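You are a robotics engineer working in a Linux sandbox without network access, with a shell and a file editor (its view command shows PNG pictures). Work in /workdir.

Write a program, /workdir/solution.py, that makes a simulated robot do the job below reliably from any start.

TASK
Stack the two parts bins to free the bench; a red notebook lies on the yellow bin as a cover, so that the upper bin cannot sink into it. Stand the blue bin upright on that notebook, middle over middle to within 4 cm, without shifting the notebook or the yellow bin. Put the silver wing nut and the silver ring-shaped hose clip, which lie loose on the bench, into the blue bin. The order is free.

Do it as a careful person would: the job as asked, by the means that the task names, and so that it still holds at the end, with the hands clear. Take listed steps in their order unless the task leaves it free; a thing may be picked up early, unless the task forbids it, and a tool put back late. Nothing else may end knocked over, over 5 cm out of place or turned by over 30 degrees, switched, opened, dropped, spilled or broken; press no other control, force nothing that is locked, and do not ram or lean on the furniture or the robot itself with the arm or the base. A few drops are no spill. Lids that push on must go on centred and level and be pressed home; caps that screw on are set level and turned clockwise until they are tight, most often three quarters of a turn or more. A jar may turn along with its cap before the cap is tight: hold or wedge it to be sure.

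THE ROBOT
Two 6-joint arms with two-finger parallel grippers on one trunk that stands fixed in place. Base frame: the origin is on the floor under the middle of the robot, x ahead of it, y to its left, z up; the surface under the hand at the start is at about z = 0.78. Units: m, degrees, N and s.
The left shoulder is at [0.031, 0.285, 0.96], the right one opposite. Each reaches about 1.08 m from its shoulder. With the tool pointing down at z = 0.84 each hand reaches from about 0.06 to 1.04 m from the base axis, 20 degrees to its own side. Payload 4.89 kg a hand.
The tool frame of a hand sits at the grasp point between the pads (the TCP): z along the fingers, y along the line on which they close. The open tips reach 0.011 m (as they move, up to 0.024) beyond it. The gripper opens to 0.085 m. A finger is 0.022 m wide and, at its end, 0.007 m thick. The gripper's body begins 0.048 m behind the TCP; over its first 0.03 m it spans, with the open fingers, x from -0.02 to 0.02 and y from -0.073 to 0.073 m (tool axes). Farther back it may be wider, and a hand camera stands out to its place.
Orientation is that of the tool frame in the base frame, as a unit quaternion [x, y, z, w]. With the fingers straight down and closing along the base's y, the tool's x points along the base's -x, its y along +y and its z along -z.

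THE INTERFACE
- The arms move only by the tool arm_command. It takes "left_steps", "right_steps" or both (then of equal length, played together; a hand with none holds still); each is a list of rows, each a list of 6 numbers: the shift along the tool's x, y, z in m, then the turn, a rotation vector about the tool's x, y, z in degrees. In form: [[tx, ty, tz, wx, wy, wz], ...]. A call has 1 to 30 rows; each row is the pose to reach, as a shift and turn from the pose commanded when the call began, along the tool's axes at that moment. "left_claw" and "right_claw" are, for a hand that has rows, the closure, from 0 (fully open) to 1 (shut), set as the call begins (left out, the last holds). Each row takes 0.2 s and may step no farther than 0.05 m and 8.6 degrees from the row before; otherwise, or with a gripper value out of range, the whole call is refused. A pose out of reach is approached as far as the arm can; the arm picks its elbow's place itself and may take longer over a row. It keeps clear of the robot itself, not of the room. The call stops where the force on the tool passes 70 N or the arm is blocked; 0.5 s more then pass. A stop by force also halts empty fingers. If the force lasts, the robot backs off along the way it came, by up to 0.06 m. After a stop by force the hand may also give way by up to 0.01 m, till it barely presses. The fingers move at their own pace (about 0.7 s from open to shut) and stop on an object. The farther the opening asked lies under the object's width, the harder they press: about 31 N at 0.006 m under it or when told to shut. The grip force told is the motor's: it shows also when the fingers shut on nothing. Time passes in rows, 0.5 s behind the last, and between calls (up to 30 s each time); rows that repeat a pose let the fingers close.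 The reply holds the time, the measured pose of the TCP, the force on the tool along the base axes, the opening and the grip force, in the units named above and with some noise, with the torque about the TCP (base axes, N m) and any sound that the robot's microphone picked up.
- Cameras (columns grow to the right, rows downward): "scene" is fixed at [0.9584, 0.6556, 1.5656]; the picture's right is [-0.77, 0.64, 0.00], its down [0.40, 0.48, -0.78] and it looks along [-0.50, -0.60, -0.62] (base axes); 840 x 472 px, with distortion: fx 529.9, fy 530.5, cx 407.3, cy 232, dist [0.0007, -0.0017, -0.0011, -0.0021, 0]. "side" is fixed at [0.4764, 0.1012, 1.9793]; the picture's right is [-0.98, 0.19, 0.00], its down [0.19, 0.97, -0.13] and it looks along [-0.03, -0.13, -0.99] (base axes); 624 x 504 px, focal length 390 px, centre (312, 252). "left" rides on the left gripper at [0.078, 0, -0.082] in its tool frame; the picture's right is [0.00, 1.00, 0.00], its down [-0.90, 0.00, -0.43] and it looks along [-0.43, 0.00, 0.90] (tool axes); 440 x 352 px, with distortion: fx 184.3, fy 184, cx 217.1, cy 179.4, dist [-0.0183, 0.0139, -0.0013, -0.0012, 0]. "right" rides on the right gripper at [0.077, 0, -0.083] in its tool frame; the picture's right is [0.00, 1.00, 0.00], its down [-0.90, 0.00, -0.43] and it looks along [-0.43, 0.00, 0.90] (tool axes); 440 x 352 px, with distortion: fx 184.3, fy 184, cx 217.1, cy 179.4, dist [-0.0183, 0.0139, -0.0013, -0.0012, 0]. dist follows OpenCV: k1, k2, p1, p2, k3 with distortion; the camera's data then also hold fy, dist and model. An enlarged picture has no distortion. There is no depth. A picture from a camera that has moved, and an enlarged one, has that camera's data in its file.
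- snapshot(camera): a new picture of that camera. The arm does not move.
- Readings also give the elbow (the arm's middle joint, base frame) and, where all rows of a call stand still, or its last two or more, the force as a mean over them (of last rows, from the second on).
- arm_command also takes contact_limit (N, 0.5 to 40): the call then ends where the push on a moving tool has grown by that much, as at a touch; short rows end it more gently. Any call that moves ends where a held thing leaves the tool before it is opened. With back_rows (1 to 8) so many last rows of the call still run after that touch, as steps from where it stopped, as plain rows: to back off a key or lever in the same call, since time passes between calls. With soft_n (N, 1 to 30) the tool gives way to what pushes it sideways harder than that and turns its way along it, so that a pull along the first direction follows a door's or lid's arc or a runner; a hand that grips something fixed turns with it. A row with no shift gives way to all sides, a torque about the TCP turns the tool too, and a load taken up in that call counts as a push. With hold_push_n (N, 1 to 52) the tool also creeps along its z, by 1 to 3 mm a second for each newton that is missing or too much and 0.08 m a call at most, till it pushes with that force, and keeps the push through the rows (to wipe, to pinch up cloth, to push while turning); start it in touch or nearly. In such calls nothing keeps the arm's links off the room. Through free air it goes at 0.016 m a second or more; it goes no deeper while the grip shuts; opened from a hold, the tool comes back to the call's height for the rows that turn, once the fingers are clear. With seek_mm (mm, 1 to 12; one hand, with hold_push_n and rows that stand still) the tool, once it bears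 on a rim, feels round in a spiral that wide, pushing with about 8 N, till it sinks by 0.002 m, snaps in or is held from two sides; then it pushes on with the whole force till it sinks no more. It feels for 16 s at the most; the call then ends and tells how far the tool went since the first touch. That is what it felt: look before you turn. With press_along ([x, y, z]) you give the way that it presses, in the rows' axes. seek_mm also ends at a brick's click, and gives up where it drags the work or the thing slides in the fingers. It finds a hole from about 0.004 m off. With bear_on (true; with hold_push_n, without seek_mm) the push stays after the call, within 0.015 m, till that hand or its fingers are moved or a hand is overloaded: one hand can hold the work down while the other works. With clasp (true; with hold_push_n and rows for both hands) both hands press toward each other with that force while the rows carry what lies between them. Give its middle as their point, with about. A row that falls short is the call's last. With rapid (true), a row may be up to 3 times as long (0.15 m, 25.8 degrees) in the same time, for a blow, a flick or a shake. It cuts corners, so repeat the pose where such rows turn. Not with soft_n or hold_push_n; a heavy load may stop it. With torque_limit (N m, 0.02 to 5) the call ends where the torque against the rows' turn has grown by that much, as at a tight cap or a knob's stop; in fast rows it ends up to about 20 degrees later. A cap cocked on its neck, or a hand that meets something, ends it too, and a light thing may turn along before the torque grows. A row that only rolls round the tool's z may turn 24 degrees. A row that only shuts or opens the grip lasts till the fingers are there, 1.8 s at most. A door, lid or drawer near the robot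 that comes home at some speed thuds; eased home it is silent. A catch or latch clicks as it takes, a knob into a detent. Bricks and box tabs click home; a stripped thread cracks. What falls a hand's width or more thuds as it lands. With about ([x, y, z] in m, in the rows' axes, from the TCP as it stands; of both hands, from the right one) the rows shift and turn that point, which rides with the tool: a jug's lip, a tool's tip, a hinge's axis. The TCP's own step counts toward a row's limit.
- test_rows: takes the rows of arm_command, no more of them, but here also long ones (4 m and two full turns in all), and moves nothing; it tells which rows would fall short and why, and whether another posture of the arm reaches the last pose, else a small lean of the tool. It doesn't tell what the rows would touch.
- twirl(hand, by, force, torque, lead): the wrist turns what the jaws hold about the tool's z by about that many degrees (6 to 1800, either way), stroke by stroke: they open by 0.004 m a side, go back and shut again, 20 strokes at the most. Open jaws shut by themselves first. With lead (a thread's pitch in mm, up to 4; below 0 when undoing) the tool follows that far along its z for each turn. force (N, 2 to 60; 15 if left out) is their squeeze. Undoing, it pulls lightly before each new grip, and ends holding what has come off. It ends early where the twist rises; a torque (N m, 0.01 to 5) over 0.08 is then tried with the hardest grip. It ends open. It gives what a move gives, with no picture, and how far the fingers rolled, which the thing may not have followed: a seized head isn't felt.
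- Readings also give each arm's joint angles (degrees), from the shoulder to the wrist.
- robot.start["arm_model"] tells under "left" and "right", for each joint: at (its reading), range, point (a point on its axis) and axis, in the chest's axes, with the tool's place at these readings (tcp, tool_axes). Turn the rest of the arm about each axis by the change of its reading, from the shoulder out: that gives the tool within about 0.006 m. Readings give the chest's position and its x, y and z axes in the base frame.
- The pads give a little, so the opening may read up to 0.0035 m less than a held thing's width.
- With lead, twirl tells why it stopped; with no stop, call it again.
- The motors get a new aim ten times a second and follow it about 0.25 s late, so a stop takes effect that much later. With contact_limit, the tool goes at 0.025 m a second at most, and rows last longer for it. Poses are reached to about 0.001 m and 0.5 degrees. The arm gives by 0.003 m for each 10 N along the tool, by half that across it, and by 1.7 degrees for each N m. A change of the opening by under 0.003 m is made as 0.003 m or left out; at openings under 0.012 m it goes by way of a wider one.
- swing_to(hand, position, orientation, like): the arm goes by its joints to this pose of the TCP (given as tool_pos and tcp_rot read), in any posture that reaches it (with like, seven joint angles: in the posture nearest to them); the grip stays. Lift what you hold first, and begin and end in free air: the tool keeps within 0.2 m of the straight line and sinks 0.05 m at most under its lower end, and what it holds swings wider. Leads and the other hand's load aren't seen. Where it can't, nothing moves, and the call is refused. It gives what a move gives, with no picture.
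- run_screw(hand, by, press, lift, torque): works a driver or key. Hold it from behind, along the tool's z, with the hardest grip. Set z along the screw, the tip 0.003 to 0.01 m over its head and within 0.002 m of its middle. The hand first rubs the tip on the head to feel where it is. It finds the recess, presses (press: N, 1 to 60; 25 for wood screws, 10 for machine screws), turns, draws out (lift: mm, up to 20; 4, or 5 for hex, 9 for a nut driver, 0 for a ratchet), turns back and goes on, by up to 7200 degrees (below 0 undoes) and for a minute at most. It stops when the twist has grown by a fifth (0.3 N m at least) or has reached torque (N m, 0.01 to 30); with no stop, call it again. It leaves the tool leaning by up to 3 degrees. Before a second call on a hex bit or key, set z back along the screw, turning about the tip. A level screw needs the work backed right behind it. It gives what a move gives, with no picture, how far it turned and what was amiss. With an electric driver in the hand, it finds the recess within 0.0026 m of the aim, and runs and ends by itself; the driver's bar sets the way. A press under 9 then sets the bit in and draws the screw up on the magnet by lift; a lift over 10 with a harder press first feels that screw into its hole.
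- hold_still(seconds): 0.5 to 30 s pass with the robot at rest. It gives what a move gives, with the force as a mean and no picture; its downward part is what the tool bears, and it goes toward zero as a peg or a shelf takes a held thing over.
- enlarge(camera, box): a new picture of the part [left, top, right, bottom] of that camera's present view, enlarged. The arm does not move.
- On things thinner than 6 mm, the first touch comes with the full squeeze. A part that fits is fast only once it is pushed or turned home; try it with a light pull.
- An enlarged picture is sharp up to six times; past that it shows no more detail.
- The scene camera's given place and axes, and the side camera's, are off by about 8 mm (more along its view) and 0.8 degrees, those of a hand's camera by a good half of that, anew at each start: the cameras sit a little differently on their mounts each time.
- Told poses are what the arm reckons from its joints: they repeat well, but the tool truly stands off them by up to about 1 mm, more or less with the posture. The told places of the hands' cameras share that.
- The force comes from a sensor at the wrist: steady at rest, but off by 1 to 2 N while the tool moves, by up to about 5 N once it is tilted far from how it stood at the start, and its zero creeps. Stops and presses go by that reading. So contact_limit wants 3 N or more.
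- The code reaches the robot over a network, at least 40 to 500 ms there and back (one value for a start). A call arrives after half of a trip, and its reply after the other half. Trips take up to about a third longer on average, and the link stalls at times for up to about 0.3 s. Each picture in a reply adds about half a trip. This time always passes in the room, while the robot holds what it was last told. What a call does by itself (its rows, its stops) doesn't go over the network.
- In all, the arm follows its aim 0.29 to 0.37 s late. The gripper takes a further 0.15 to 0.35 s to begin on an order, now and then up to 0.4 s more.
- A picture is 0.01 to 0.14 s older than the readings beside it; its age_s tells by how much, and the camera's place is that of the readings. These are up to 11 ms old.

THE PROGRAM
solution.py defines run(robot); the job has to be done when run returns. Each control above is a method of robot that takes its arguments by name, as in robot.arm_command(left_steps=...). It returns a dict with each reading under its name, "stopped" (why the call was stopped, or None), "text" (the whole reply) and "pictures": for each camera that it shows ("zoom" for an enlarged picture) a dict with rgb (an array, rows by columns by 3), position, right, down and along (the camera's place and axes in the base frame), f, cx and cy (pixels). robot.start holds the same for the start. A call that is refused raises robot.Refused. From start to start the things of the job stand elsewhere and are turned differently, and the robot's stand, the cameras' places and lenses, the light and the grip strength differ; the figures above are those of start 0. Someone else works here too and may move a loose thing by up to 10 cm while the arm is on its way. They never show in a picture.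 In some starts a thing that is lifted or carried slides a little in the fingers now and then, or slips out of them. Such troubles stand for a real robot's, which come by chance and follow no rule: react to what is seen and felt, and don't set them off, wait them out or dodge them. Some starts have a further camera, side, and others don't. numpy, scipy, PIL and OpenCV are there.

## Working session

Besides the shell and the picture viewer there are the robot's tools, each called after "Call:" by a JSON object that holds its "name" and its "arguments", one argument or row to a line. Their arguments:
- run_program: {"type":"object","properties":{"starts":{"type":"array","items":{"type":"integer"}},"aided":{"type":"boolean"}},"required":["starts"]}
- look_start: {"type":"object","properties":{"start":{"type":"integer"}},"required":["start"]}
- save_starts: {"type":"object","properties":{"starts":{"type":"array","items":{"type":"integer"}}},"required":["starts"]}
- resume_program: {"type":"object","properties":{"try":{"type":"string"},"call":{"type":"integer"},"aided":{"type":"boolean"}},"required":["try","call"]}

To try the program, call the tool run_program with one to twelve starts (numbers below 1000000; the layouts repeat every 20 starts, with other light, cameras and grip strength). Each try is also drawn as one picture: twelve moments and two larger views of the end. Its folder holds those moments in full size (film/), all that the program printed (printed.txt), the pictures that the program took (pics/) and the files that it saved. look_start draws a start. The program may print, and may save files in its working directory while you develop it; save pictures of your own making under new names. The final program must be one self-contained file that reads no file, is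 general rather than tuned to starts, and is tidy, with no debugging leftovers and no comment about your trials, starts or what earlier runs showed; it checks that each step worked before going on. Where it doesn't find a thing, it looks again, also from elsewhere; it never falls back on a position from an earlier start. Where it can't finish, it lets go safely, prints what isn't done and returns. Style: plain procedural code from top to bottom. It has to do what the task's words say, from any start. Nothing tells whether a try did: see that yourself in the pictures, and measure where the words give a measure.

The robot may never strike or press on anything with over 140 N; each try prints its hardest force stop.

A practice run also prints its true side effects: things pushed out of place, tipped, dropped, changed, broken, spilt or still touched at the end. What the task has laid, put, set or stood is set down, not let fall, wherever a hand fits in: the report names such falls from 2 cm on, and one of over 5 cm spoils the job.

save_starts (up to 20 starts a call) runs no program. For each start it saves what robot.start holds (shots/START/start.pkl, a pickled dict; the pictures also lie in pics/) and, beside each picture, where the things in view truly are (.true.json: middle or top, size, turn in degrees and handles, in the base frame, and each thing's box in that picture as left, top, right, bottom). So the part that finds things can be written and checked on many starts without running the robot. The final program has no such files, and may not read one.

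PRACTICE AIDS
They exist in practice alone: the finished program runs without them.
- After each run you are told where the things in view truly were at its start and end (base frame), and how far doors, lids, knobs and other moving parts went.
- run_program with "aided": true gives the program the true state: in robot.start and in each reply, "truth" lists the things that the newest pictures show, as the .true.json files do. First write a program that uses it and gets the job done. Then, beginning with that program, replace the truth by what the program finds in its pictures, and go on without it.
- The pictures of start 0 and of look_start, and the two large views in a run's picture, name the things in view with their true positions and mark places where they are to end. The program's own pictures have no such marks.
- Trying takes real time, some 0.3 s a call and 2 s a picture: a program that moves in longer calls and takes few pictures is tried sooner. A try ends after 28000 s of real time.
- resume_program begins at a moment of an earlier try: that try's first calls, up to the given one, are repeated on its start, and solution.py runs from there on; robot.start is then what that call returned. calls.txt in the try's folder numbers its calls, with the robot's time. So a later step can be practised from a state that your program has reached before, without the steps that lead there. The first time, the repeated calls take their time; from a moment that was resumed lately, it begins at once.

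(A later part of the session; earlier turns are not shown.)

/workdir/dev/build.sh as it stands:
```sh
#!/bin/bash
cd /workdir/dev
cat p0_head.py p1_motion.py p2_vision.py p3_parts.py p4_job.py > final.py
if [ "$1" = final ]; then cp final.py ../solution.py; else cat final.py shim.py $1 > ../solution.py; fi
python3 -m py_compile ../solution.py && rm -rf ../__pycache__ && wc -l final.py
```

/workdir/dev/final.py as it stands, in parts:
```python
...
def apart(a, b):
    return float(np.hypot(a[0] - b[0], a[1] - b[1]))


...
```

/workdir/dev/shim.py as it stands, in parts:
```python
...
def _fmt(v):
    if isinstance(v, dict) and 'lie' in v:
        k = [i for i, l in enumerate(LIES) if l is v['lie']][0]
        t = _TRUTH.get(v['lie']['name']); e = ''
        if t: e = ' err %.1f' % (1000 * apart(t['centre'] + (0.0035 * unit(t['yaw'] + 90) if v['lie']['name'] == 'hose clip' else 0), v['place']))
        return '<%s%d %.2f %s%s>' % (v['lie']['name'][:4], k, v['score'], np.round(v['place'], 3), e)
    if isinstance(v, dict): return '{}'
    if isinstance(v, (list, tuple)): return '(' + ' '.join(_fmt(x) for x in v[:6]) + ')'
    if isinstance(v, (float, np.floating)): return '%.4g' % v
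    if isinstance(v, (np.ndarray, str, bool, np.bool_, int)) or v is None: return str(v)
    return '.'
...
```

```bash
cd /workdir; python3 - <<'E'
s=open('dev/shim.py').read()
s=s.replace("apart(t['centre'] + (0.0035","apart(np.array(t['centre']) + (0.0035")
open('dev/shim.py','w').write(s)
E
dev/build.sh; cat dev/logs.sh; cat dev/data.py; cat dev/vis.py; ls; ls runs 2>/dev/null | tail
```

```text
958 final.py
#!/bin/bash
# usage: logs.sh RUNPREFIX PATTERN
for d in /workdir/runs/$1*; do echo "== $(basename $d)"; grep -E "$2" $d/log.txt | sed -e 's/np.float64//g' -e 's/bin of washers/bin/' | cut -c1-${3:-170}; done
import pickle,glob,numpy as np,cv2
def logs(pat='0*'):
    for f in sorted(glob.glob(f'/workdir/runs/{pat}/log.pkl')):
        yield f.split('/')[-2],pickle.load(open(f,'rb'))
def sheet(ims,cols,out='/workdir/dev/m.png',labels=None):
    h=max(i.shape[0] for i in ims); w=max(i.shape[1] for i in ims); rows=(len(ims)+cols-1)//cols
    M=np.zeros((rows*h,cols*w,3),np.uint8)
    for k,im in enumerate(ims):
        im=np.ascontiguousarray(np.clip(im,0,255).astype(np.uint8))
        if im.ndim==2: im=cv2.cvtColor(im,cv2.COLOR_GRAY2RGB)
        if labels: cv2.putText(im,str(labels[k]),(3,12),0,0.4,(0,255,0),1)
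        M[k//cols*h:k//cols*h+im.shape[0],k%cols*w:k%cols*w+im.shape[1]]=im
    cv2.imwrite(out,M[:,:,::-1])
exec(open('/workdir/dev/final.py').read())
def prep(l):
    h=l['hand']; readings[h+'_tool_pos']=l['pos']; readings[h+'_tcp_rot']=l['rot']; readings[h+'_grip_width']=l['w']
    return prepare(h,l['cam'])
def overlay(pic,faces,place,col=(0,255,0)):
    im=pic['image'].copy(); im[pic['clear']<0.5]=im[pic['clear']<0.5]*0.6+np.array([60,0,60])
    if place is not None:
        pts,n,_=outline(pic,faces,place)
        for u,v in project(pic,placed(pts,place)): im[int(round(v)),int(round(u))]=col
    return im
def truths(s):
    import json,glob
    T={}
    for f in glob.glob(f'/workdir/shots/{s}/pics/*.true.json'):
        d=json.load(open(f))
        for t in (d if isinstance(d,list) else d.get('things',d.get('truth',[]))): T[t['name']]=t
    return T
dev
pics
runs
shots
solution.py
start0
006_start3
006_start7
007_start0
007_start12
007_start2
007_start7
008_start0
008_start12
008_start2
008_start7
```

Call:
{"name": "run_program", "arguments": {
  "starts": [0],
  "aided": true
}}

```text
start 0: the program ran to its end; ended at 138 s after 76 calls; force stops 0; side effects: none; picture: runs/009_start0/film.png
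truly, at the start (base frame, m): bin of washers middle [0.615, -0.291, 0.842], turned -125.0 degrees; notebook middle [0.63, 0.05, 0.911], turned -90.0 degrees; wing nut middle [0.493, 0.428, 0.79], turned -142.0 degrees; hose clip middle [0.555, 0.26, 0.786], turned -25.0 degrees; washer middle [0.546, -0.255, 0.785], turned 24.0 degrees; washer middle [0.56, -0.232, 0.785], turned 31.0 degrees; washer middle [0.571, -0.254, 0.785], turned 171.0 degrees; washer middle [0.536, -0.233, 0.785], turned -63.0 degrees; washer middle [0.522, -0.253, 0.785], turned 106.0 degrees; washer middle [0.585, -0.235, 0.785], turned -72.0 degrees; washer middle [0.532, -0.275, 0.785], turned -156.0 degrees; washer middle [0.553, -0.209, 0.785], turned 65.0 degrees; washer middle [0.577, -0.211, 0.785], turned -176.0 degrees; washer middle [0.507, -0.274, 0.785], turned -20.0 degrees; washer middle [0.531, -0.3, 0.785], turned 0.0 degrees; washer middle [0.567, -0.189, 0.785], turned -139.0 degrees
truly, at the end (base frame, m): bin of washers middle [0.629, 0.045, 0.98], turned -90.0 degrees; notebook middle [0.63, 0.05, 0.911], turned -90.0 degrees; wing nut middle [0.662, 0.045, 0.931], turned 179.0 degrees; hose clip middle [0.609, 0.043, 0.928], turned -86.0 degrees
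truly, parts that move: clamp lever turns from 0 (shut) to 75 (open) degrees: 0 at the start, 0 to 0 on the way, 0 at the end; black star knob turns from 0 (shut) to 270 (open) degrees: 0 at the start, 0 to 0 on the way, 0 at the end; front hold-down finger turns from 0 (shut) to 80 (open) degrees: 0 at the start, 0 to 0 on the way, 0 at the end; brass thumb screw turns from 0 (shut) to 360 (open) degrees: 0 at the start, 0 to 0 on the way, 0 at the end; front probe tip slides from 0 (shut) to 4 (open) mm: 3.2 at the start, 3.2 to 3.2 on the way, 3.2 at the end
Done: the blue bin stands on the notebook, with the wing nut and the hose clip in it.
```

```bash
cd /workdir; cut -c1-200 runs/009_start0/log.txt
```

```text
   0.0  > find_notebook
   0.0   > survey .
   4.3    look = (array([ 0.6197, -0.2493,  1.2797]), [3.7, 14.6, 0.0, 52.8, 67.5, 90.0, 3.8])
   4.3     outline score 1.00 err [ 3.4 -6. ]
   4.3    spot_notebook = [ 0.6334  0.044   0.918  90.3485]
   4.3   survey = [ 0.6334  0.044   0.918  90.3485]
  10.8   look = (array([0.6582, 0.0444, 1.1598]), [21.2, 29.4, 0.0, 50.0, 79.3, 90.1, 21.2])
  10.8    outline score 0.98 err [ 0.  -4.3]
  10.8   spot_notebook = [ 0.63    0.0457  0.918  89.6454]
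  10.8  find_notebook = [ 0.63    0.0457  0.918  89.6454]
  10.8  > survey .
  18.2   look = (array([ 0.6195, -0.2517,  1.2798]), [3.5, 14.6, 0.0, 52.8, 67.4, 90.0, 3.5])
  18.2    outline score 0.91 err [ 6.1 -0.8]
  18.2   spot_bin = [  0.6211  -0.2918   0.78   234.6631]
  18.2  survey = [  0.6211  -0.2918   0.78   234.6631]
  18.2  > move_bin [  0.6211  -0.2918   0.78   234.6631] [ 0.63    0.0457  0.918  89.6454]
  18.2   plan_bin_grip = (right [ 0.0735 -0.015   0.092 ] 90 [  0.63     0.0457   0.918  269.6454])
  18.2   > take_bin right [  0.6211  -0.2918   0.78   234.6631] [ 0.0735 -0.015   0.092 ]
  22.6    look = (array([ 0.639 , -0.3028,  1.1706]), [-1.6, 11.6, 0.0, 73.1, 84.7, 90.2, 33.8])
  22.6     outline score 0.92 err [ 3.8 -2.7]
  22.6    spot_bin = [  0.6188  -0.2937   0.78   234.7777]
  27.1     outline score 0.84 err [ 0.2 -2. ]
  27.1    follow_bin = [  0.6152  -0.293    0.78   234.7245]
  35.0    set_fingers = 0.0026
  35.0   take_bin = True
  46.2   MOVE SHORT right [ 0.6147 -0.0273  0.795 ] [ 0.6153 -0.0283  1.0101] stopped in row 2 (right hand): the force on the tool changed by as much as was asked; the  w 0.0026 F [-0.2, 0.1, -0.9] [0
  48.1   set_fingers = 0.038
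  49.9  move_bin = [  0.63     0.0457   0.918  269.6454]
  49.9  > find_bin_on_notebook [ 0.63    0.0457  0.918  89.6454] [  0.63     0.0457   0.918  269.6454]
  56.7    TRUTH bin of washers [0.629, 0.045, 0.98] -90.0 0
  56.7   look = (array([0.6689, 0.0456, 1.2001]), [20.8, 32.9, 0.0, 38.4, 71.3, 90.1, 20.8])
  56.7    outline score 0.86 err [-1.5 -1.3]
  56.7   spot_bin = [  0.6275   0.0437   0.918  269.1701]
  56.7  find_bin_on_notebook = [  0.6275   0.0437   0.918  269.1701]
  56.7  > put_in_bin wing nut [ 0.63    0.0457  0.918  89.6454] [  0.6275   0.0437   0.918  269.1701]
  56.7   > find_part wing nut [  0.6275   0.0437   0.918  269.1701] {}
  56.7    > scan_bench left [0.6275 0.3637 0.78  ] [  0.6275   0.0437   0.918  269.1701]
  60.6     look = (array([0.6337, 0.3637, 1.1397]), [-7.9, 9.3, 0.0, 80.4, 89.7, 89.9, -7.9])
  60.6    scan_bench = (<hose2 0.68 [  0.556   0.263   0.78  330.   ] err 0.6> <wing0 0.62 [ 0.493  0.427  0.78  38.   ] err 1.4> <wing1 0.40 [  0.779   0.434   0.78  318.   ] err 286.1> <wing1 0.36 [
  60.6     fits (<wing0 0.59 [ 0.493  0.427  0.78  38.   ] err 1.3>)
  60.6    look_closer = <wing0 0.59 [ 0.493  0.427  0.78  38.   ] err 1.3>
  60.6   find_part = <wing0 0.59 [ 0.493  0.427  0.78  38.   ] err 1.3>
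  60.6   > pick_part left <wing0 0.59 [ 0.493  0.427  0.78  38.   ] err 1.3> (([ 0.63    0.0457  0.78   89.6454] [0.081  0.1235] 0.922) ([  0.6275   0.0437   0.918  269.1701] [0.078  0.1205] 1.043) ([
  60.6    plan_grasp = ((38 0) 0.034)
  71.2     fits (<wing0 0.59 [ 0.494  0.427  0.78  38.   ] err 1.2>)
  71.2    look_closer = <wing0 0.59 [ 0.494  0.427  0.78  38.   ] err 1.2>
  73.0     fits (<wing0 0.64 [ 0.493  0.427  0.78  36.   ] err 0.8>)
  73.0    look_closer = <wing0 0.64 [ 0.493  0.427  0.78  36.   ] err 0.8>
  77.8    set_fingers = 0.0125
  77.8   pick_part = True
  77.8   > carry_part left [  0.6275   0.0437   0.918  269.1701] [0.6625 0.0432 0.922 ]
  88.1   carry_part = True
  88.1   > lower_part left [  0.6275   0.0437   0.918  269.1701] [0.6625 0.0432 0.922 ]
  88.1    TRUTH wing nut [0.662, 0.043, 1.072] 180.0 0
  88.1     outline score 0.88 err [ 1.4 -0.8]
  88.1    follow_bin = [  0.6304   0.0442   0.918  269.1318]
  93.9    MOVE SHORT left [0.6625 0.0437 0.934 ] [0.6625 0.0447 0.9479] stopped in row 3 (left hand): the force on the tool changed by as much as was asked; the c w 0.0125 F [-0.4, -0.4, 1.5] [0.03, 0
  93.9   lower_part = True
  95.5   set_fingers = 0.0215
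  99.8    TRUTH wing nut [0.662, 0.045, 0.931] 179.0 0
  99.8   look = (array([0.6911, 0.0435, 1.14  ]), [20.4, 33.8, 0.0, 46.1, 80.0, 90.1, 20.5])
  99.8    fits (<wing0 0.67 [ 0.662  0.044  0.922 -2.   ] err 0.9> <wing1 0.38 [ 0.661  0.044  0.922 38.   ] err 1.3>)
  99.8   look_closer = <wing0 0.67 [ 0.662  0.044  0.922 -2.   ] err 0.9>
  99.8  put_in_bin = True
  99.8  > put_in_bin hose clip [ 0.63    0.0457  0.918  89.6454] [  0.6275   0.0437   0.918  269.1701]
  99.8   > pick_part left <hose2 0.68 [  0.556   0.263   0.78  330.   ] err 0.6> (([ 0.63    0.0457  0.78   89.6454] [0.081  0.1235] 0.922) ([  0.6275   0.0437   0.918  269.1701] [0.078  0.1205] 1.043
  99.8    plan_grasp = ((60 0) 0.066)
 106.2     fits (<hose2 0.74 [  0.558   0.263   0.78  340.   ] err 1.7>)
 106.2    look_closer = <hose2 0.74 [  0.558   0.263   0.78  340.   ] err 1.7>
 108.0     fits (<hose2 0.69 [  0.558   0.263   0.78  350.   ] err 1.2>)
 108.0    look_closer = <hose2 0.69 [  0.558   0.263   0.78  350.   ] err 1.2>
 113.6    set_fingers = 0.0419
 113.6   pick_part = True
 113.6   > carry_part left [  0.6275   0.0437   0.918  269.1701] [0.6125 0.044  0.922 ]
 123.0   carry_part = True
 123.0   > lower_part left [  0.6275   0.0437   0.918  269.1701] [0.6125 0.044  0.922 ]
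 123.0    TRUTH hose clip [0.607, 0.044, 1.071] -87.0 1
 123.0     outline score 0.75 err [-0.7 -1.2]
 123.0    follow_bin = [  0.6283   0.0438   0.918  269.1262]
 128.9    MOVE SHORT left [0.6125 0.0441 0.934 ] [0.6139 0.0436 0.9462] stopped in row 3 (left hand): the force on the tool changed by as much as was asked; the c w 0.0419 F [-0.6, -0.2, 1.2] [0.02, -
 128.9   lower_part = True
 130.5   set_fingers = 0.0508
 134.2    TRUTH hose clip [0.609, 0.043, 0.928] -86.0 0
 134.2   look = (array([0.6414, 0.0441, 1.1397]), [21.7, 26.5, 0.0, 57.5, 84.0, 89.9, 21.5])
 134.2    fits (<hose2 0.74 [  0.614   0.043   0.922 285.   ] err 1.9>)
 134.2   look_closer = <hose2 0.74 [  0.614   0.043   0.922 285.   ] err 1.9>
 134.2  put_in_bin = True
 138.4  END {'left': array([-2.7,  6.4,  8.7,  0.7,  0.7,  1. ]), 'right': array([ 2.1, -1.5,  4.9, -0.3,  1.3,  5.4])} cpu 13.027562438
```

View /workdir/runs/009_start0/film.png

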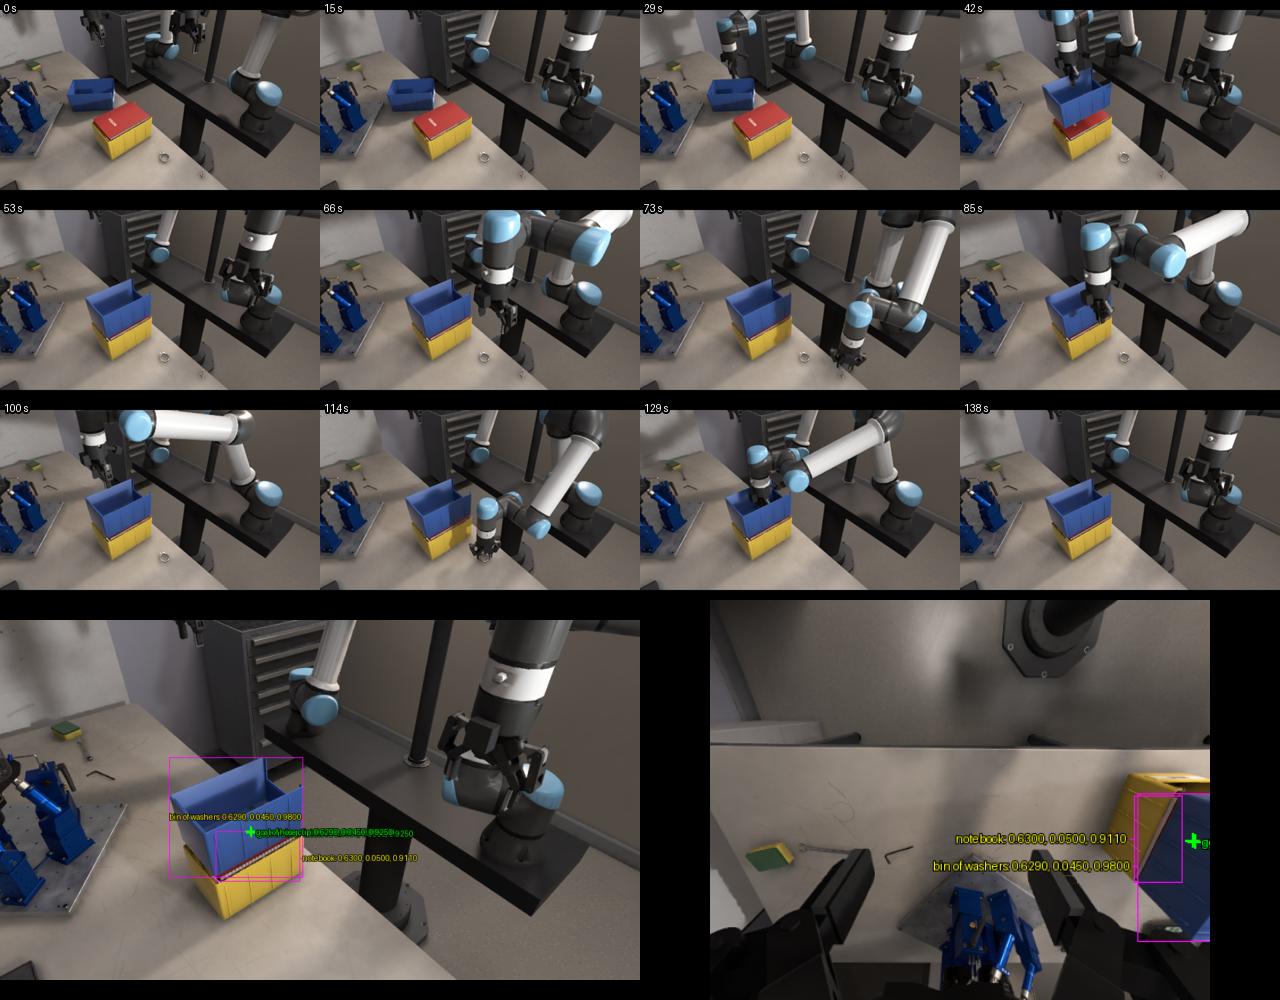

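Call:
{"name": "run_program", "arguments": {
  "starts": [1,2,3,4,5,6,7,12],
  "aided": true
}}

```text
start 1: the program ran to its end; ended at 135 s after 76 calls; force stops 0; side effects: none; picture: runs/010_start1/film.png
truly, at the start (base frame, m): bin of washers middle [0.646, -0.259, 0.842], turned -11.0 degrees; notebook middle [0.63, 0.05, 0.911], turned -90.0 degrees; wing nut middle [0.588, 0.175, 0.79], turned 85.0 degrees; hose clip middle [0.61, 0.308, 0.786], turned 121.0 degrees
truly, at the end (base frame, m): bin of washers middle [0.633, 0.046, 0.98], turned -90.0 degrees; notebook middle [0.63, 0.05, 0.911], turned -90.0 degrees; wing nut middle [0.658, 0.045, 0.927], turned 94.0 degrees; hose clip middle [0.629, 0.044, 0.928], turned 72.0 degrees
truly, parts that move: clamp lever turns from 0 (shut) to 75 (open) degrees: 0 at the start, 0 to 0 on the way, 0 at the end; black star knob turns from 0 (shut) to 270 (open) degrees: 0 at the start, 0 to 0 on the way, 0 at the end; front hold-down finger turns from 0 (shut) to 80 (open) degrees: 0 at the start, 0 to 0 on the way, 0 at the end; brass thumb screw turns from 0 (shut) to 360 (open) degrees: 0 at the start, 0 to 0 on the way, 0 at the end; front probe tip slides from 0 (shut) to 4 (open) mm: 3.2 at the start, 3.2 to 3.2 on the way, 3.2 at the end
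Done: the blue bin stands on the notebook, with the wing nut and the hose clip in it.

start 2: the program ran to its end; ended at 309 s after 141 calls; force stops 0; side effects: none; picture: runs/010_start2/film.png
truly, at the start (base frame, m): bin of washers middle [0.595, -0.472, 0.842], turned 59.0 degrees; notebook middle [0.63, 0.0, 0.911], turned -90.0 degrees; wing nut middle [0.614, 0.11, 0.79], turned 15.0 degrees; hose clip middle [0.534, 0.15, 0.786], turned -57.0 degrees; bolt middle [0.551, 0.039, 0.793], turned -90.0 degrees; bolt middle [0.573, 0.039, 0.793], turned -90.0 degrees; bin of fixture bolts middle [0.63, 0.0, 0.842], turned -90.0 degrees; bolt middle [0.551, -0.021, 0.793], turned -90.0 degrees
truly, at the end (base frame, m): bin of washers middle [0.627, -0.004, 0.98], turned 90.0 degrees; notebook middle [0.63, 0.0, 0.911], turned -90.0 degrees; wing nut middle [0.6, -0.003, 0.931], turned -90.0 degrees; hose clip middle [0.648, -0.005, 0.926], turned -114.0 degrees
truly, parts that move: clamp lever turns from 0 (shut) to 75 (open) degrees: 0 at the start, 0 to 0 on the way, 0 at the end; front hold-down finger turns from 0 (shut) to 80 (open) degrees: 0 at the start, 0 to 0 on the way, 0 at the end; brass thumb screw turns from 0 (shut) to 360 (open) degrees: 0 at the start, 0 to 0 on the way, 0 at the end; black star knob turns from 0 (shut) to 270 (open) degrees: 0 at the start, 0 to 0 on the way, 0 at the end
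Done: the blue bin stands on the notebook, with the wing nut and the hose clip in it.

start 3: the program ran to its end; ended at 284 s after 146 calls; force stops 0; side effects: none; picture: runs/010_start3/film.png
truly, at the start (base frame, m): bin of washers middle [0.658, -0.415, 0.842], turned -42.0 degrees; notebook middle [0.63, 0.0, 0.911], turned -90.0 degrees; wing nut middle [0.557, 0.114, 0.79], turned 36.0 degrees; hose clip middle [0.658, 0.361, 0.786], turned 57.0 degrees; bin of fixture bolts middle [0.63, 0.0, 0.842], turned -90.0 degrees; bolt middle [0.529, 0.039, 0.793], turned 90.0 degrees; bolt middle [0.529, -0.021, 0.793], turned 90.0 degrees; washer middle [0.574, -0.443, 0.785], turned -92.0 degrees; washer middle [0.598, -0.439, 0.785], turned 11.0 degrees; washer middle [0.569, -0.467, 0.785], turned 148.0 degrees; clamp lever middle [0.874, -0.445, 0.954], turned to 0.0 degrees (shut 0.0, open 75.0); washer middle [0.593, -0.463, 0.785], turned 115.0 degrees; washer middle [0.617, -0.455, 0.785], turned -105.0 degrees; washer middle [0.591, -0.487, 0.785], turned 21.0 degrees; washer middle [0.615, -0.479, 0.785], turned 108.0 degrees
truly, at the end (base frame, m): bin of washers middle [0.639, -0.002, 0.98], turned -90.0 degrees; notebook middle [0.63, 0.0, 0.911], turned -90.0 degrees; wing nut middle [0.557, 0.114, 0.79], turned 36.0 degrees; hose clip middle [0.632, -0.004, 0.928], turned 73.0 degrees
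truly, parts that move: clamp lever turns from 0 (shut) to 75 (open) degrees: 0 at the start, 0 to 0 on the way, 0 at the end; front hold-down finger turns from 0 (shut) to 80 (open) degrees: 0 at the start, 0 to 0 on the way, 0 at the end; black star knob turns from 0 (shut) to 270 (open) degrees: 0 at the start, 0 to 0 on the way, 0 at the end; front probe tip slides from 0 (shut) to 4 (open) mm: 3.2 at the start, 3.2 to 3.2 on the way, 3.2 at the end; brass thumb screw turns from 0 (shut) to 360 (open) degrees: 0 at the start, 0 to 0 on the way, 0 at the end
Not done: the wing nut has not been seen lying in the blue bin.

start 4: the program ran to its end; ended at 179 s after 112 calls; force stops 0; side effects: none; picture: runs/010_start4/film.png
truly, at the start (base frame, m): bin of washers middle [0.697, -0.234, 0.842], turned -116.0 degrees; notebook middle [0.63, 0.05, 0.911], turned -90.0 degrees; wing nut middle [0.661, 0.451, 0.79], turned 137.0 degrees; hose clip middle [0.566, 0.363, 0.786], turned 23.0 degrees; bottle cap middle [0.82, 0.46, 1.0], turned -60.0 degrees; tall bottle middle [0.82, 0.46, 0.893], turned -60.0 degrees; test card middle [0.72, 0.31, 0.781], turned -86.0 degrees; sample bottle two middle [0.78, 0.58, 0.875], turned -98.0 degrees
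truly, at the end (base frame, m): bin of washers middle [0.631, 0.046, 0.98], turned -90.0 degrees; notebook middle [0.63, 0.05, 0.911], turned -90.0 degrees; wing nut middle [0.667, 0.045, 0.931], turned 180.0 degrees; hose clip middle [0.62, 0.042, 0.928], turned 49.0 degrees; bottle cap middle [0.82, 0.46, 1.0], turned -60.0 degrees
truly, parts that move: clamp lever turns from 0 (shut) to 75 (open) degrees: 0 at the start, 0 to 0 on the way, 0 at the end; black star knob turns from 0 (shut) to 270 (open) degrees: 0 at the start, 0 to 0 on the way, 0 at the end; front probe tip slides from 0 (shut) to 4 (open) mm: 3.2 at the start, 3.2 to 3.2 on the way, 3.2 at the end; front hold-down finger turns from 0 (shut) to 80 (open) degrees: 0 at the start, 0 to 0 on the way, 0 at the end; brass thumb screw turns from 0 (shut) to 360 (open) degrees: 0 at the start, 0 to 0 on the way, 0 at the end; left probe tip slides from 0 (shut) to 4 (open) mm: 3 at the start, 3 to 3 on the way, 3 at the end
Done: the blue bin stands on the notebook, with the wing nut and the hose clip in it.

start 5: the program ran to its end; ended at 132 s after 66 calls; force stops 0; side effects: parts bin tipped; washer tipped; washer tipped; washer tipped; washer tipped; washer tipped; picture: runs/010_start5/film.png
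truly, at the start (base frame, m): bin of washers middle [0.717, -0.317, 0.842], turned 100.0 degrees; notebook middle [0.68, 0.0, 0.911], turned -90.0 degrees; wing nut middle [0.561, 0.152, 0.79], turned -33.0 degrees; hose clip middle [0.641, 0.279, 0.786], turned 80.0 degrees
truly, at the end (base frame, m): bin of washers middle [0.678, -0.012, 0.94], turned 90.0 degrees; notebook middle [0.681, 0.001, 0.836], turned -90.0 degrees; wing nut middle [0.561, 0.152, 0.79], turned -33.0 degrees; hose clip middle [0.641, 0.279, 0.786], turned 80.0 degrees
truly, parts that move: clamp lever turns from 0 (shut) to 75 (open) degrees: 0 at the start, 0 to 0 on the way, 0 at the end; black star knob turns from 0 (shut) to 270 (open) degrees: 0 at the start, 0 to 0 on the way, 0 at the end; front hold-down finger turns from 0 (shut) to 80 (open) degrees: 0 at the start, 0 to 0 on the way, 0 at the end; front probe tip slides from 0 (shut) to 4 (open) mm: 3.2 at the start, 3.2 to 3.2 on the way, 3.2 at the end; brass thumb screw turns from 0 (shut) to 360 (open) degrees: 0 at the start, 0 to 0 on the way, 0 at the end
Not done: the blue bin has not been seen standing on the middle of the notebook.
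Not done: the wing nut has not been seen lying in the blue bin.
Not done: the hose clip has not been seen lying in the blue bin.

start 6: the program ran to its end; ended at 486 s after 294 calls; force stops 0; side effects: wing nut was dropped, not set down; wing nut was let fall 9 cm into its place; picture: runs/010_start6/film.png
truly, at the start (base frame, m): bin of washers middle [0.649, -0.537, 0.842], turned -98.0 degrees; notebook middle [0.68, -0.05, 0.911], turned -90.0 degrees; wing nut middle [0.539, 0.094, 0.79], turned -100.0 degrees; hose clip middle [0.682, 0.342, 0.786], turned -139.0 degrees; washer middle [0.559, -0.469, 0.785], turned -111.0 degrees; washer middle [0.556, -0.493, 0.785], turned 92.0 degrees; washer middle [0.579, -0.484, 0.785], turned -148.0 degrees; washer middle [0.573, -0.51, 0.785], turned 59.0 degrees; washer middle [0.596, -0.501, 0.785], turned -45.0 degrees; washer middle [0.552, -0.522, 0.785], turned -35.0 degrees; washer middle [0.593, -0.525, 0.785], turned -161.0 degrees; washer middle [0.571, -0.537, 0.785], turned 52.0 degrees; washer middle [0.549, -0.546, 0.785], turned 133.0 degrees; washer middle [0.568, -0.562, 0.785], turned -128.0 degrees; washer middle [0.545, -0.572, 0.785], turned 8.0 degrees; washer middle [0.579, -0.584, 0.785], turned 28.0 degrees
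truly, at the end (base frame, m): bin of washers middle [0.682, -0.056, 0.98], turned -90.0 degrees; notebook middle [0.68, -0.05, 0.911], turned -90.0 degrees; wing nut middle [0.826, 0.177, 0.789], turned -86.0 degrees; hose clip middle [0.663, -0.057, 0.928], turned -90.0 degrees
truly, parts that move: clamp lever turns from 0 (shut) to 75 (open) degrees: 0 at the start, 0 to 0 on the way, 0 at the end; front hold-down finger turns from 0 (shut) to 80 (open) degrees: 0 at the start, 0 to 0 on the way, 0 at the end; black star knob turns from 0 (shut) to 270 (open) degrees: 0 at the start, 0 to 0 on the way, 0 at the end; front probe tip slides from 0 (shut) to 4 (open) mm: 3.2 at the start, 3.2 to 3.2 on the way, 3.2 at the end; brass thumb screw turns from 0 (shut) to 360 (open) degrees: 0 at the start, 0 to 0 on the way, 0 at the end; bench scale tare button slides from 0 (shut) to 2 (open) mm: -0 at the start, -0 to -0 on the way, -0 at the end; rear hold-down finger turns from 0 (shut) to 80 (open) degrees: -0 at the start, -0 to -0 on the way, -0 at the end; rear steel lock screw turns from 0 (shut) to 180 (open) degrees: 0 at the start, 0 to 0 on the way, 0 at the end
Not done: the wing nut has not been seen lying in the blue bin.

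start 7: the program ran to its end; ended at 267 s after 146 calls; force stops 0; side effects: none; picture: runs/010_start7/film.png
truly, at the start (base frame, m): bin of washers middle [0.643, -0.515, 0.842], turned -57.0 degrees; notebook middle [0.68, -0.05, 0.911], turned -90.0 degrees; wing nut middle [0.729, 0.051, 0.79], turned -2.0 degrees; hose clip middle [0.546, 0.383, 0.786], turned -93.0 degrees
truly, at the end (base frame, m): bin of washers middle [0.685, -0.053, 0.98], turned -90.0 degrees; notebook middle [0.68, -0.05, 0.911], turned -90.0 degrees; wing nut middle [0.799, 0.1, 0.79], turned -12.0 degrees; hose clip middle [0.665, -0.054, 0.929], turned -87.0 degrees
truly, parts that move: clamp lever turns from 0 (shut) to 75 (open) degrees: 0 at the start, 0 to 0 on the way, 0 at the end; front hold-down finger turns from 0 (shut) to 80 (open) degrees: 0 at the start, 0 to 0 on the way, 0 at the end; black star knob turns from 0 (shut) to 270 (open) degrees: 0 at the start, 0 to 0 on the way, 0 at the end; brass thumb screw turns from 0 (shut) to 360 (open) degrees: 0 at the start, 0 to 0 on the way, 0 at the end
Not done: the wing nut has not been seen lying in the blue bin.

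start 12: the program ran to its end; ended at 293 s after 140 calls; force stops 0; side effects: none; picture: runs/010_start12/film.png
truly, at the start (base frame, m): bin of washers middle [0.646, -0.213, 0.842], turned -76.0 degrees; notebook middle [0.58, 0.0, 0.911], turned -90.0 degrees; wing nut middle [0.518, 0.154, 0.79], turned -158.0 degrees; hose clip middle [0.627, 0.197, 0.786], turned -133.0 degrees; bin of fixture bolts middle [0.58, 0.0, 0.842], turned -90.0 degrees; bolt middle [0.501, 0.039, 0.793], turned -90.0 degrees; bolt middle [0.479, 0.039, 0.793], turned 90.0 degrees; bolt middle [0.501, -0.021, 0.793], turned -90.0 degrees; bolt middle [0.479, -0.021, 0.793], turned 90.0 degrees; washer middle [0.537, -0.183, 0.785], turned -89.0 degrees; bolt middle [0.652, -0.021, 0.793], turned -90.0 degrees; washer middle [0.543, -0.207, 0.785], turned 114.0 degrees; washer middle [0.561, -0.19, 0.785], turned -126.0 degrees; washer middle [0.55, -0.236, 0.785], turned -13.0 degrees; washer middle [0.566, -0.216, 0.785], turned 81.0 degrees; washer middle [0.583, -0.199, 0.785], turned -23.0 degrees
truly, at the end (base frame, m): bin of washers middle [0.591, -0.006, 0.98], turned -90.0 degrees; notebook middle [0.58, 0.0, 0.911], turned -90.0 degrees; wing nut middle [0.587, 0.108, 0.79], turned -92.0 degrees; hose clip middle [0.572, -0.005, 0.928], turned -108.0 degrees
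truly, parts that move: clamp lever turns from 0 (shut) to 75 (open) degrees: 0 at the start, 0 to 0 on the way, 0 at the end; front hold-down finger turns from 0 (shut) to 80 (open) degrees: 0 at the start, 0 to 0 on the way, 0 at the end; front probe tip slides from 0 (shut) to 4 (open) mm: 3.2 at the start, 3.2 to 3.2 on the way, 3.2 at the end; black star knob turns from 0 (shut) to 270 (open) degrees: 0 at the start, 0 to 0 on the way, 0 at the end; brass thumb screw turns from 0 (shut) to 360 (open) degrees: 0 at the start, 0 to 0 on the way, 0 at the end
Not done: the wing nut has not been seen lying in the blue bin.
```

```bash
cd /workdir; cut -c1-190 runs/010_start5/log.txt | head -60
```

```text
   0.0  > find_notebook
   0.0   > survey .
   4.4    look = (array([ 0.6197, -0.2499,  1.2799]), [3.7, 14.6, 0.0, 52.7, 67.4, 90.1, 3.7])
   4.4     outline score 0.99 err [-4.7 -5.6]
   4.4    spot_notebook = [ 0.6753 -0.0056  0.918  89.7157]
   4.4   survey = [ 0.6753 -0.0056  0.918  89.7157]
  10.9   look = (array([ 0.7002, -0.0053,  1.1602]), [23.6, 42.3, 0.0, 28.6, 71.0, 90.0, 23.6])
  10.9    outline score 0.97 err [ 0.9 -3.5]
  10.9   spot_notebook = [ 0.6809 -0.0035  0.918  90.1321]
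  10.9  find_notebook = [ 0.6809 -0.0035  0.918  90.1321]
  10.9  > survey .
  18.4   look = (array([ 0.6194, -0.2514,  1.2806]), [3.5, 14.6, 0.0, 52.7, 67.3, 90.0, 3.5])
  18.4    outline score 0.84 err [ 5.6 -0.6]
  18.4   spot_bin = [  0.7226  -0.3176   0.78   100.4316]
  18.4  survey = [  0.7226  -0.3176   0.78   100.4316]
  18.4  > move_bin [  0.7226  -0.3176   0.78   100.4316] [ 0.6809 -0.0035  0.918  90.1321]
  18.4   plan_bin_grip = (right [-0.0735 -0.015   0.092 ] -90 [ 0.6809 -0.0035  0.918  90.1321])
  18.4   > take_bin right [  0.7226  -0.3176   0.78   100.4316] [-0.0735 -0.015   0.092 ]
  21.7    look = (array([ 0.744 , -0.3138,  1.1701]), [-2.3, 27.2, 0.0, 51.9, 79.1, 90.0, -12.7])
  21.7     outline score 0.97 err [-0.4 -0.1]
  21.7    spot_bin = [ 0.7166 -0.3171  0.78   99.6858]
  26.6     outline score 0.76 err [ 3.5 -0.7]
  26.6    follow_bin = [ 0.7205 -0.3177  0.78   99.3976]
  34.1    set_fingers = 0.0032
  34.1   take_bin = True
  36.3   MOVE SHORT right [ 0.7474 -0.388   1.07  ] [ 0.7475 -0.386   1.048 ] stopped in row 9 (right hand): the held thing left the tool; the commanded pose is now the w 0.0 F [0.1, 0.7, -0
  37.5  move_bin = [  0.7226  -0.3176   0.78   100.4316]
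  37.5  > survey .
  39.8    TRUTH bin of washers [0.689, -0.265, 0.842] 85.0 0
  39.8   look = (array([ 0.6192, -0.2498,  1.2792]), [3.7, 14.6, 0.0, 52.9, 67.4, 90.0, 3.4])
  39.8    outline score 0.99 err [-2.1 -3.5]
  39.8   spot_bin = [ 0.6869 -0.2685  0.78   85.5959]
  39.8  survey = [ 0.6869 -0.2685  0.78   85.5959]
  39.8  > move_bin [ 0.6869 -0.2685  0.78   85.5959] [ 0.6809 -0.0035  0.918  90.1321]
  39.8   plan_bin_grip = (right [-0.0735 -0.015   0.092 ] -90 [ 0.6809 -0.0035  0.918  90.1321])
  39.8   > take_bin right [ 0.6869 -0.2685  0.78   85.5959] [-0.0735 -0.015   0.092 ]
  42.4    look = (array([ 0.7087, -0.2711,  1.1707]), [1.3, 22.7, 0.0, 58.5, 81.3, 89.9, 5.8])
  42.4     outline score 0.99 err [-6.1 -3. ]
  42.4    spot_bin = [ 0.6829 -0.268   0.78   85.4039]
  46.5     outline score 0.81 err [-1.2 -2.6]
  46.5    follow_bin = [ 0.6878 -0.2676  0.78   85.116 ]
  54.0    set_fingers = 0.0032
  54.0   take_bin = True
  60.1   MOVE SHORT right [ 0.6961 -0.077   1.07  ] [ 0.6966 -0.0786  1.0835] no stop w 0.0093 F [0.9, -5.0, 21.6] [-0.73, 0.33, -0.2]
  63.2   MOVE SHORT right [ 0.6966 -0.3419  1.07  ] [ 0.6978 -0.3398  1.0521] no stop w 0.0041 F [0.4, 0.9, -4.7] [-0.21, 0.02, -0.01]
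  69.3   MOVE SHORT right [ 0.6978 -0.3398  0.795 ] [ 0.6987 -0.3405  0.9264] stopped in row 5 (right hand): the force on the tool changed by as much as was asked; the  w 0.0029 F [0.5, 0.3,
  70.8   set_fingers = 0.038
  73.4  move_bin = [ 0.6869 -0.2685  0.78   85.5959]
  73.4  > survey .
  75.5    TRUTH notebook [0.681, 0.001, 0.837] -90.0 30
  75.5   look = (array([ 0.6197, -0.251 ,  1.279 ]), [3.6, 14.4, 0.0, 53.2, 67.8, 89.9, 3.8])
  75.5    outline score 0.98 err [-2.3 -3.9]
  75.5   spot_bin = [ 0.6857 -0.2699  0.78   86.5103]
  75.5  survey = [ 0.6857 -0.2699  0.78   86.5103]
  75.5  > move_bin [ 0.6857 -0.2699  0.78   86.5103] [ 0.6809 -0.0035  0.918  90.1321]
  75.5   plan_bin_grip = (right [-0.0735 -0.015   0.092 ] -90 [ 0.6809 -0.0035  0.918  90.1321])
  75.5   > take_bin right [ 0.6857 -0.2699  0.78   86.5103] [-0.0735 -0.015   0.092 ]
  78.1    look = (array([ 0.7068, -0.2703,  1.1707]), [1.5, 22.7, 0.0, 58.4, 80.9, 90.2, 4.7])
  78.1     outline score 0.98 err [-5.6 -3. ]
  78.1    spot_bin = [ 0.6824 -0.269   0.78   86.3571]
```

View /workdir/runs/010_start5/film.png

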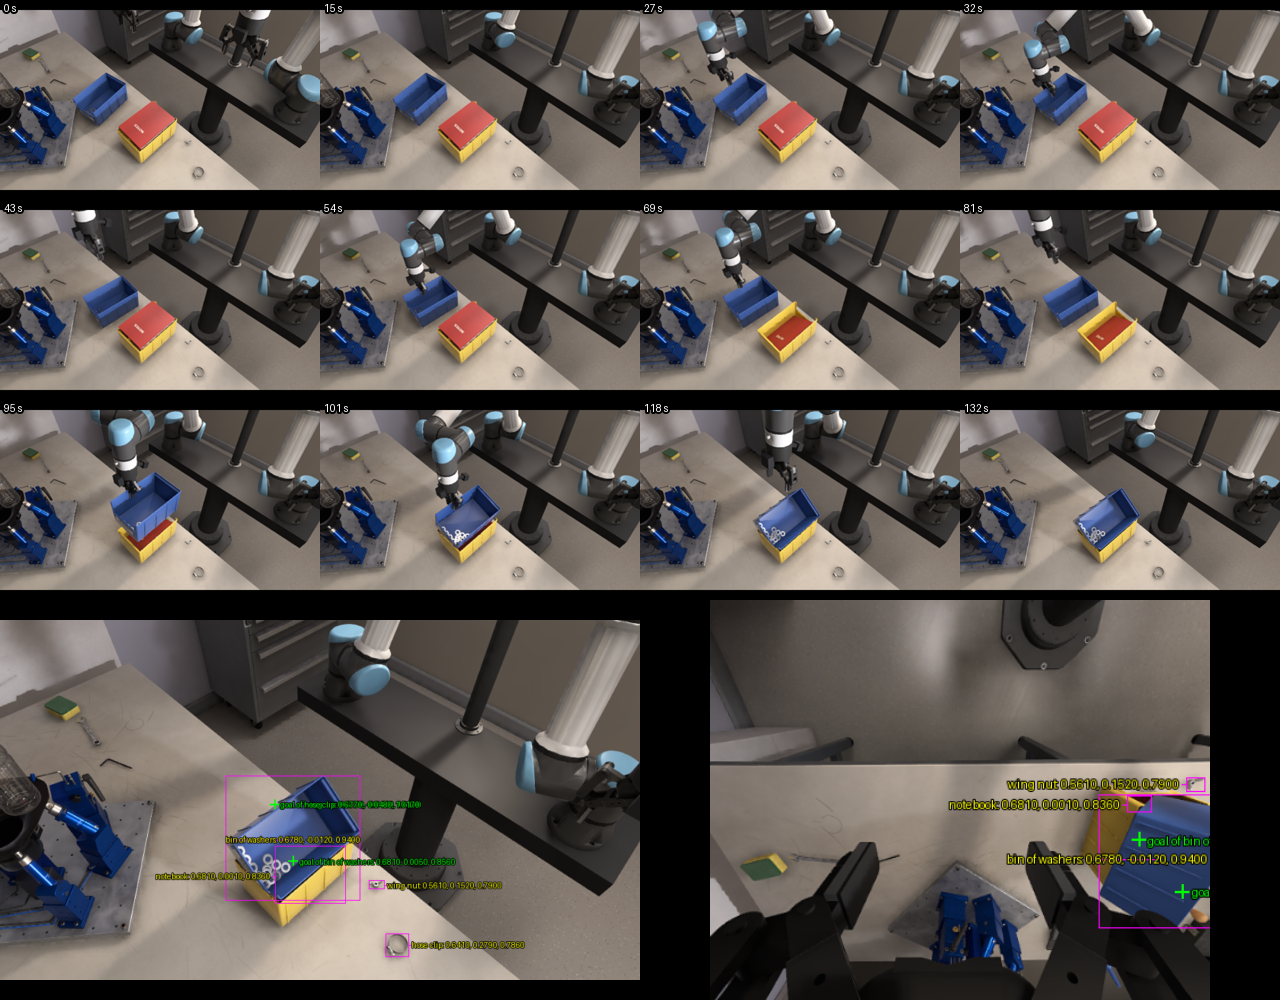

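```bash
cd /workdir; ls runs/010_start5 runs/010_start5/film; cut -c1-220 runs/010_start5/calls.txt | sed -n 15,45p; sed -n 60,100p runs/010_start5/log.txt | cut -c1-250
```

```text
runs/010_start5:
calls.txt
film
film.png
log.pkl
log.txt
pics
printed.txt
solution.py

runs/010_start5/film:
00_0s.png
01_15s.png
02_27s.png
03_32s.png
04_43s.png
05_54s.png
06_69s.png
07_81s.png
08_95s.png
09_101s.png
10_118s.png
11_132s.png
15 28.6 s arm_command
16 32.1 s arm_command
17 34.1 s arm_command
18 36.3 s arm_command
19 37.5 s arm_command
20 39.8 s arm_command
21 39.9 s snapshot
22 42.4 s arm_command
23 42.5 s snapshot
24 45.0 s arm_command
25 46.5 s arm_command
26 46.6 s snapshot
27 48.6 s arm_command
28 52.1 s arm_command
29 54.0 s arm_command
30 57.0 s arm_command
31 60.1 s arm_command
32 63.2 s arm_command
33 69.3 s arm_command
34 70.8 s arm_command
35 73.4 s arm_command
36 75.5 s arm_command
37 75.6 s snapshot
38 78.1 s arm_command
39 78.2 s snapshot
40 80.6 s arm_command
41 82.1 s arm_command
42 82.2 s snapshot
43 83.9 s arm_command
44 87.4 s arm_command
45 89.5 s arm_command
  78.1    spot_bin = [ 0.6824 -0.269   0.78   86.3571]
  82.1     outline score 0.87 err [ 4.2 -2.5]
  82.1    follow_bin = [ 0.6922 -0.2685  0.78   86.0523]
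  89.5    set_fingers = 0.0029
  89.5   take_bin = True
  99.5   MOVE SHORT right [ 0.6957 -0.0769  0.795 ] [ 0.696  -0.0775  1.0044] stopped in row 3 (right hand): the force on the tool changed by as much as was asked; the  w 0.0029 F [0.6, 1.5, -2.0] [-0.43, 0.23, -0.04]
 101.2   set_fingers = 0.0383
 102.9  move_bin = [ 0.6809 -0.0035  0.918  90.1321]
 102.9  > find_bin_on_notebook [ 0.6809 -0.0035  0.918  90.1321] [ 0.6809 -0.0035  0.918  90.1321]
 109.9    TRUTH bin of washers [0.678, -0.012, 0.94] 90.0 38
 109.9   look = (array([ 0.6927, -0.0037,  1.2001]), [25.0, 34.6, 0.0, 38.5, 81.9, 94.1, 24.9])
 109.9   spot_bin = None
 118.4   look = (array([ 0.7051, -0.0028,  1.2004]), [23.6, 40.5, 0.0, 26.9, 72.2, 92.3, 23.5])
 118.4   spot_bin = None
 118.4  find_bin_on_notebook = None
 118.4  > survey .
 122.0   look = (array([ 0.6199, -0.2509,  1.2794]), [3.5, 14.5, 0.0, 53.0, 67.7, 89.8, 3.3])
 122.0    outline score 0.65 err [ 6.2 39.9]
 122.0   spot_bin = [  0.6842   0.0279   0.78   269.2869]
 122.0  survey = [  0.6842   0.0279   0.78   269.2869]
 122.0  > move_bin [  0.6842   0.0279   0.78   269.2869] [ 0.6809 -0.0035  0.918  90.1321]
 122.0   plan_bin_grip = None
 122.0  move_bin = None
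 122.0  > survey .
 124.2   look = (array([ 0.6208, -0.2497,  1.2804]), [3.6, 14.8, 0.0, 52.4, 67.3, 89.9, 3.5])
 124.2    outline score 0.64 err [ 6.5 39.1]
 124.2   spot_bin = [  0.6845   0.0271   0.78   269.1546]
 124.2  survey = [  0.6845   0.0271   0.78   269.1546]
 124.2  > move_bin [  0.6845   0.0271   0.78   269.1546] [ 0.6809 -0.0035  0.918  90.1321]
 124.2   plan_bin_grip = None
 124.2  move_bin = None
 124.2  > survey .
 126.3   look = (array([ 0.6194, -0.2496,  1.2802]), [3.8, 15.0, 0.0, 52.2, 66.8, 90.3, 3.7])
 126.3    outline score 0.64 err [ 7.  38.4]
 126.3   spot_bin = [  0.685    0.0264   0.78   269.4813]
 126.3  survey = [  0.685    0.0264   0.78   269.4813]
 126.3  > move_bin [  0.685    0.0264   0.78   269.4813] [ 0.6809 -0.0035  0.918  90.1321]
 126.3   plan_bin_grip = None
 126.3  move_bin = None
 126.3  > survey .
 128.6   look = (array([ 0.6204, -0.2504,  1.2793]), [3.6, 14.7, 0.0, 52.8, 67.5, 89.9, 3.4])
```

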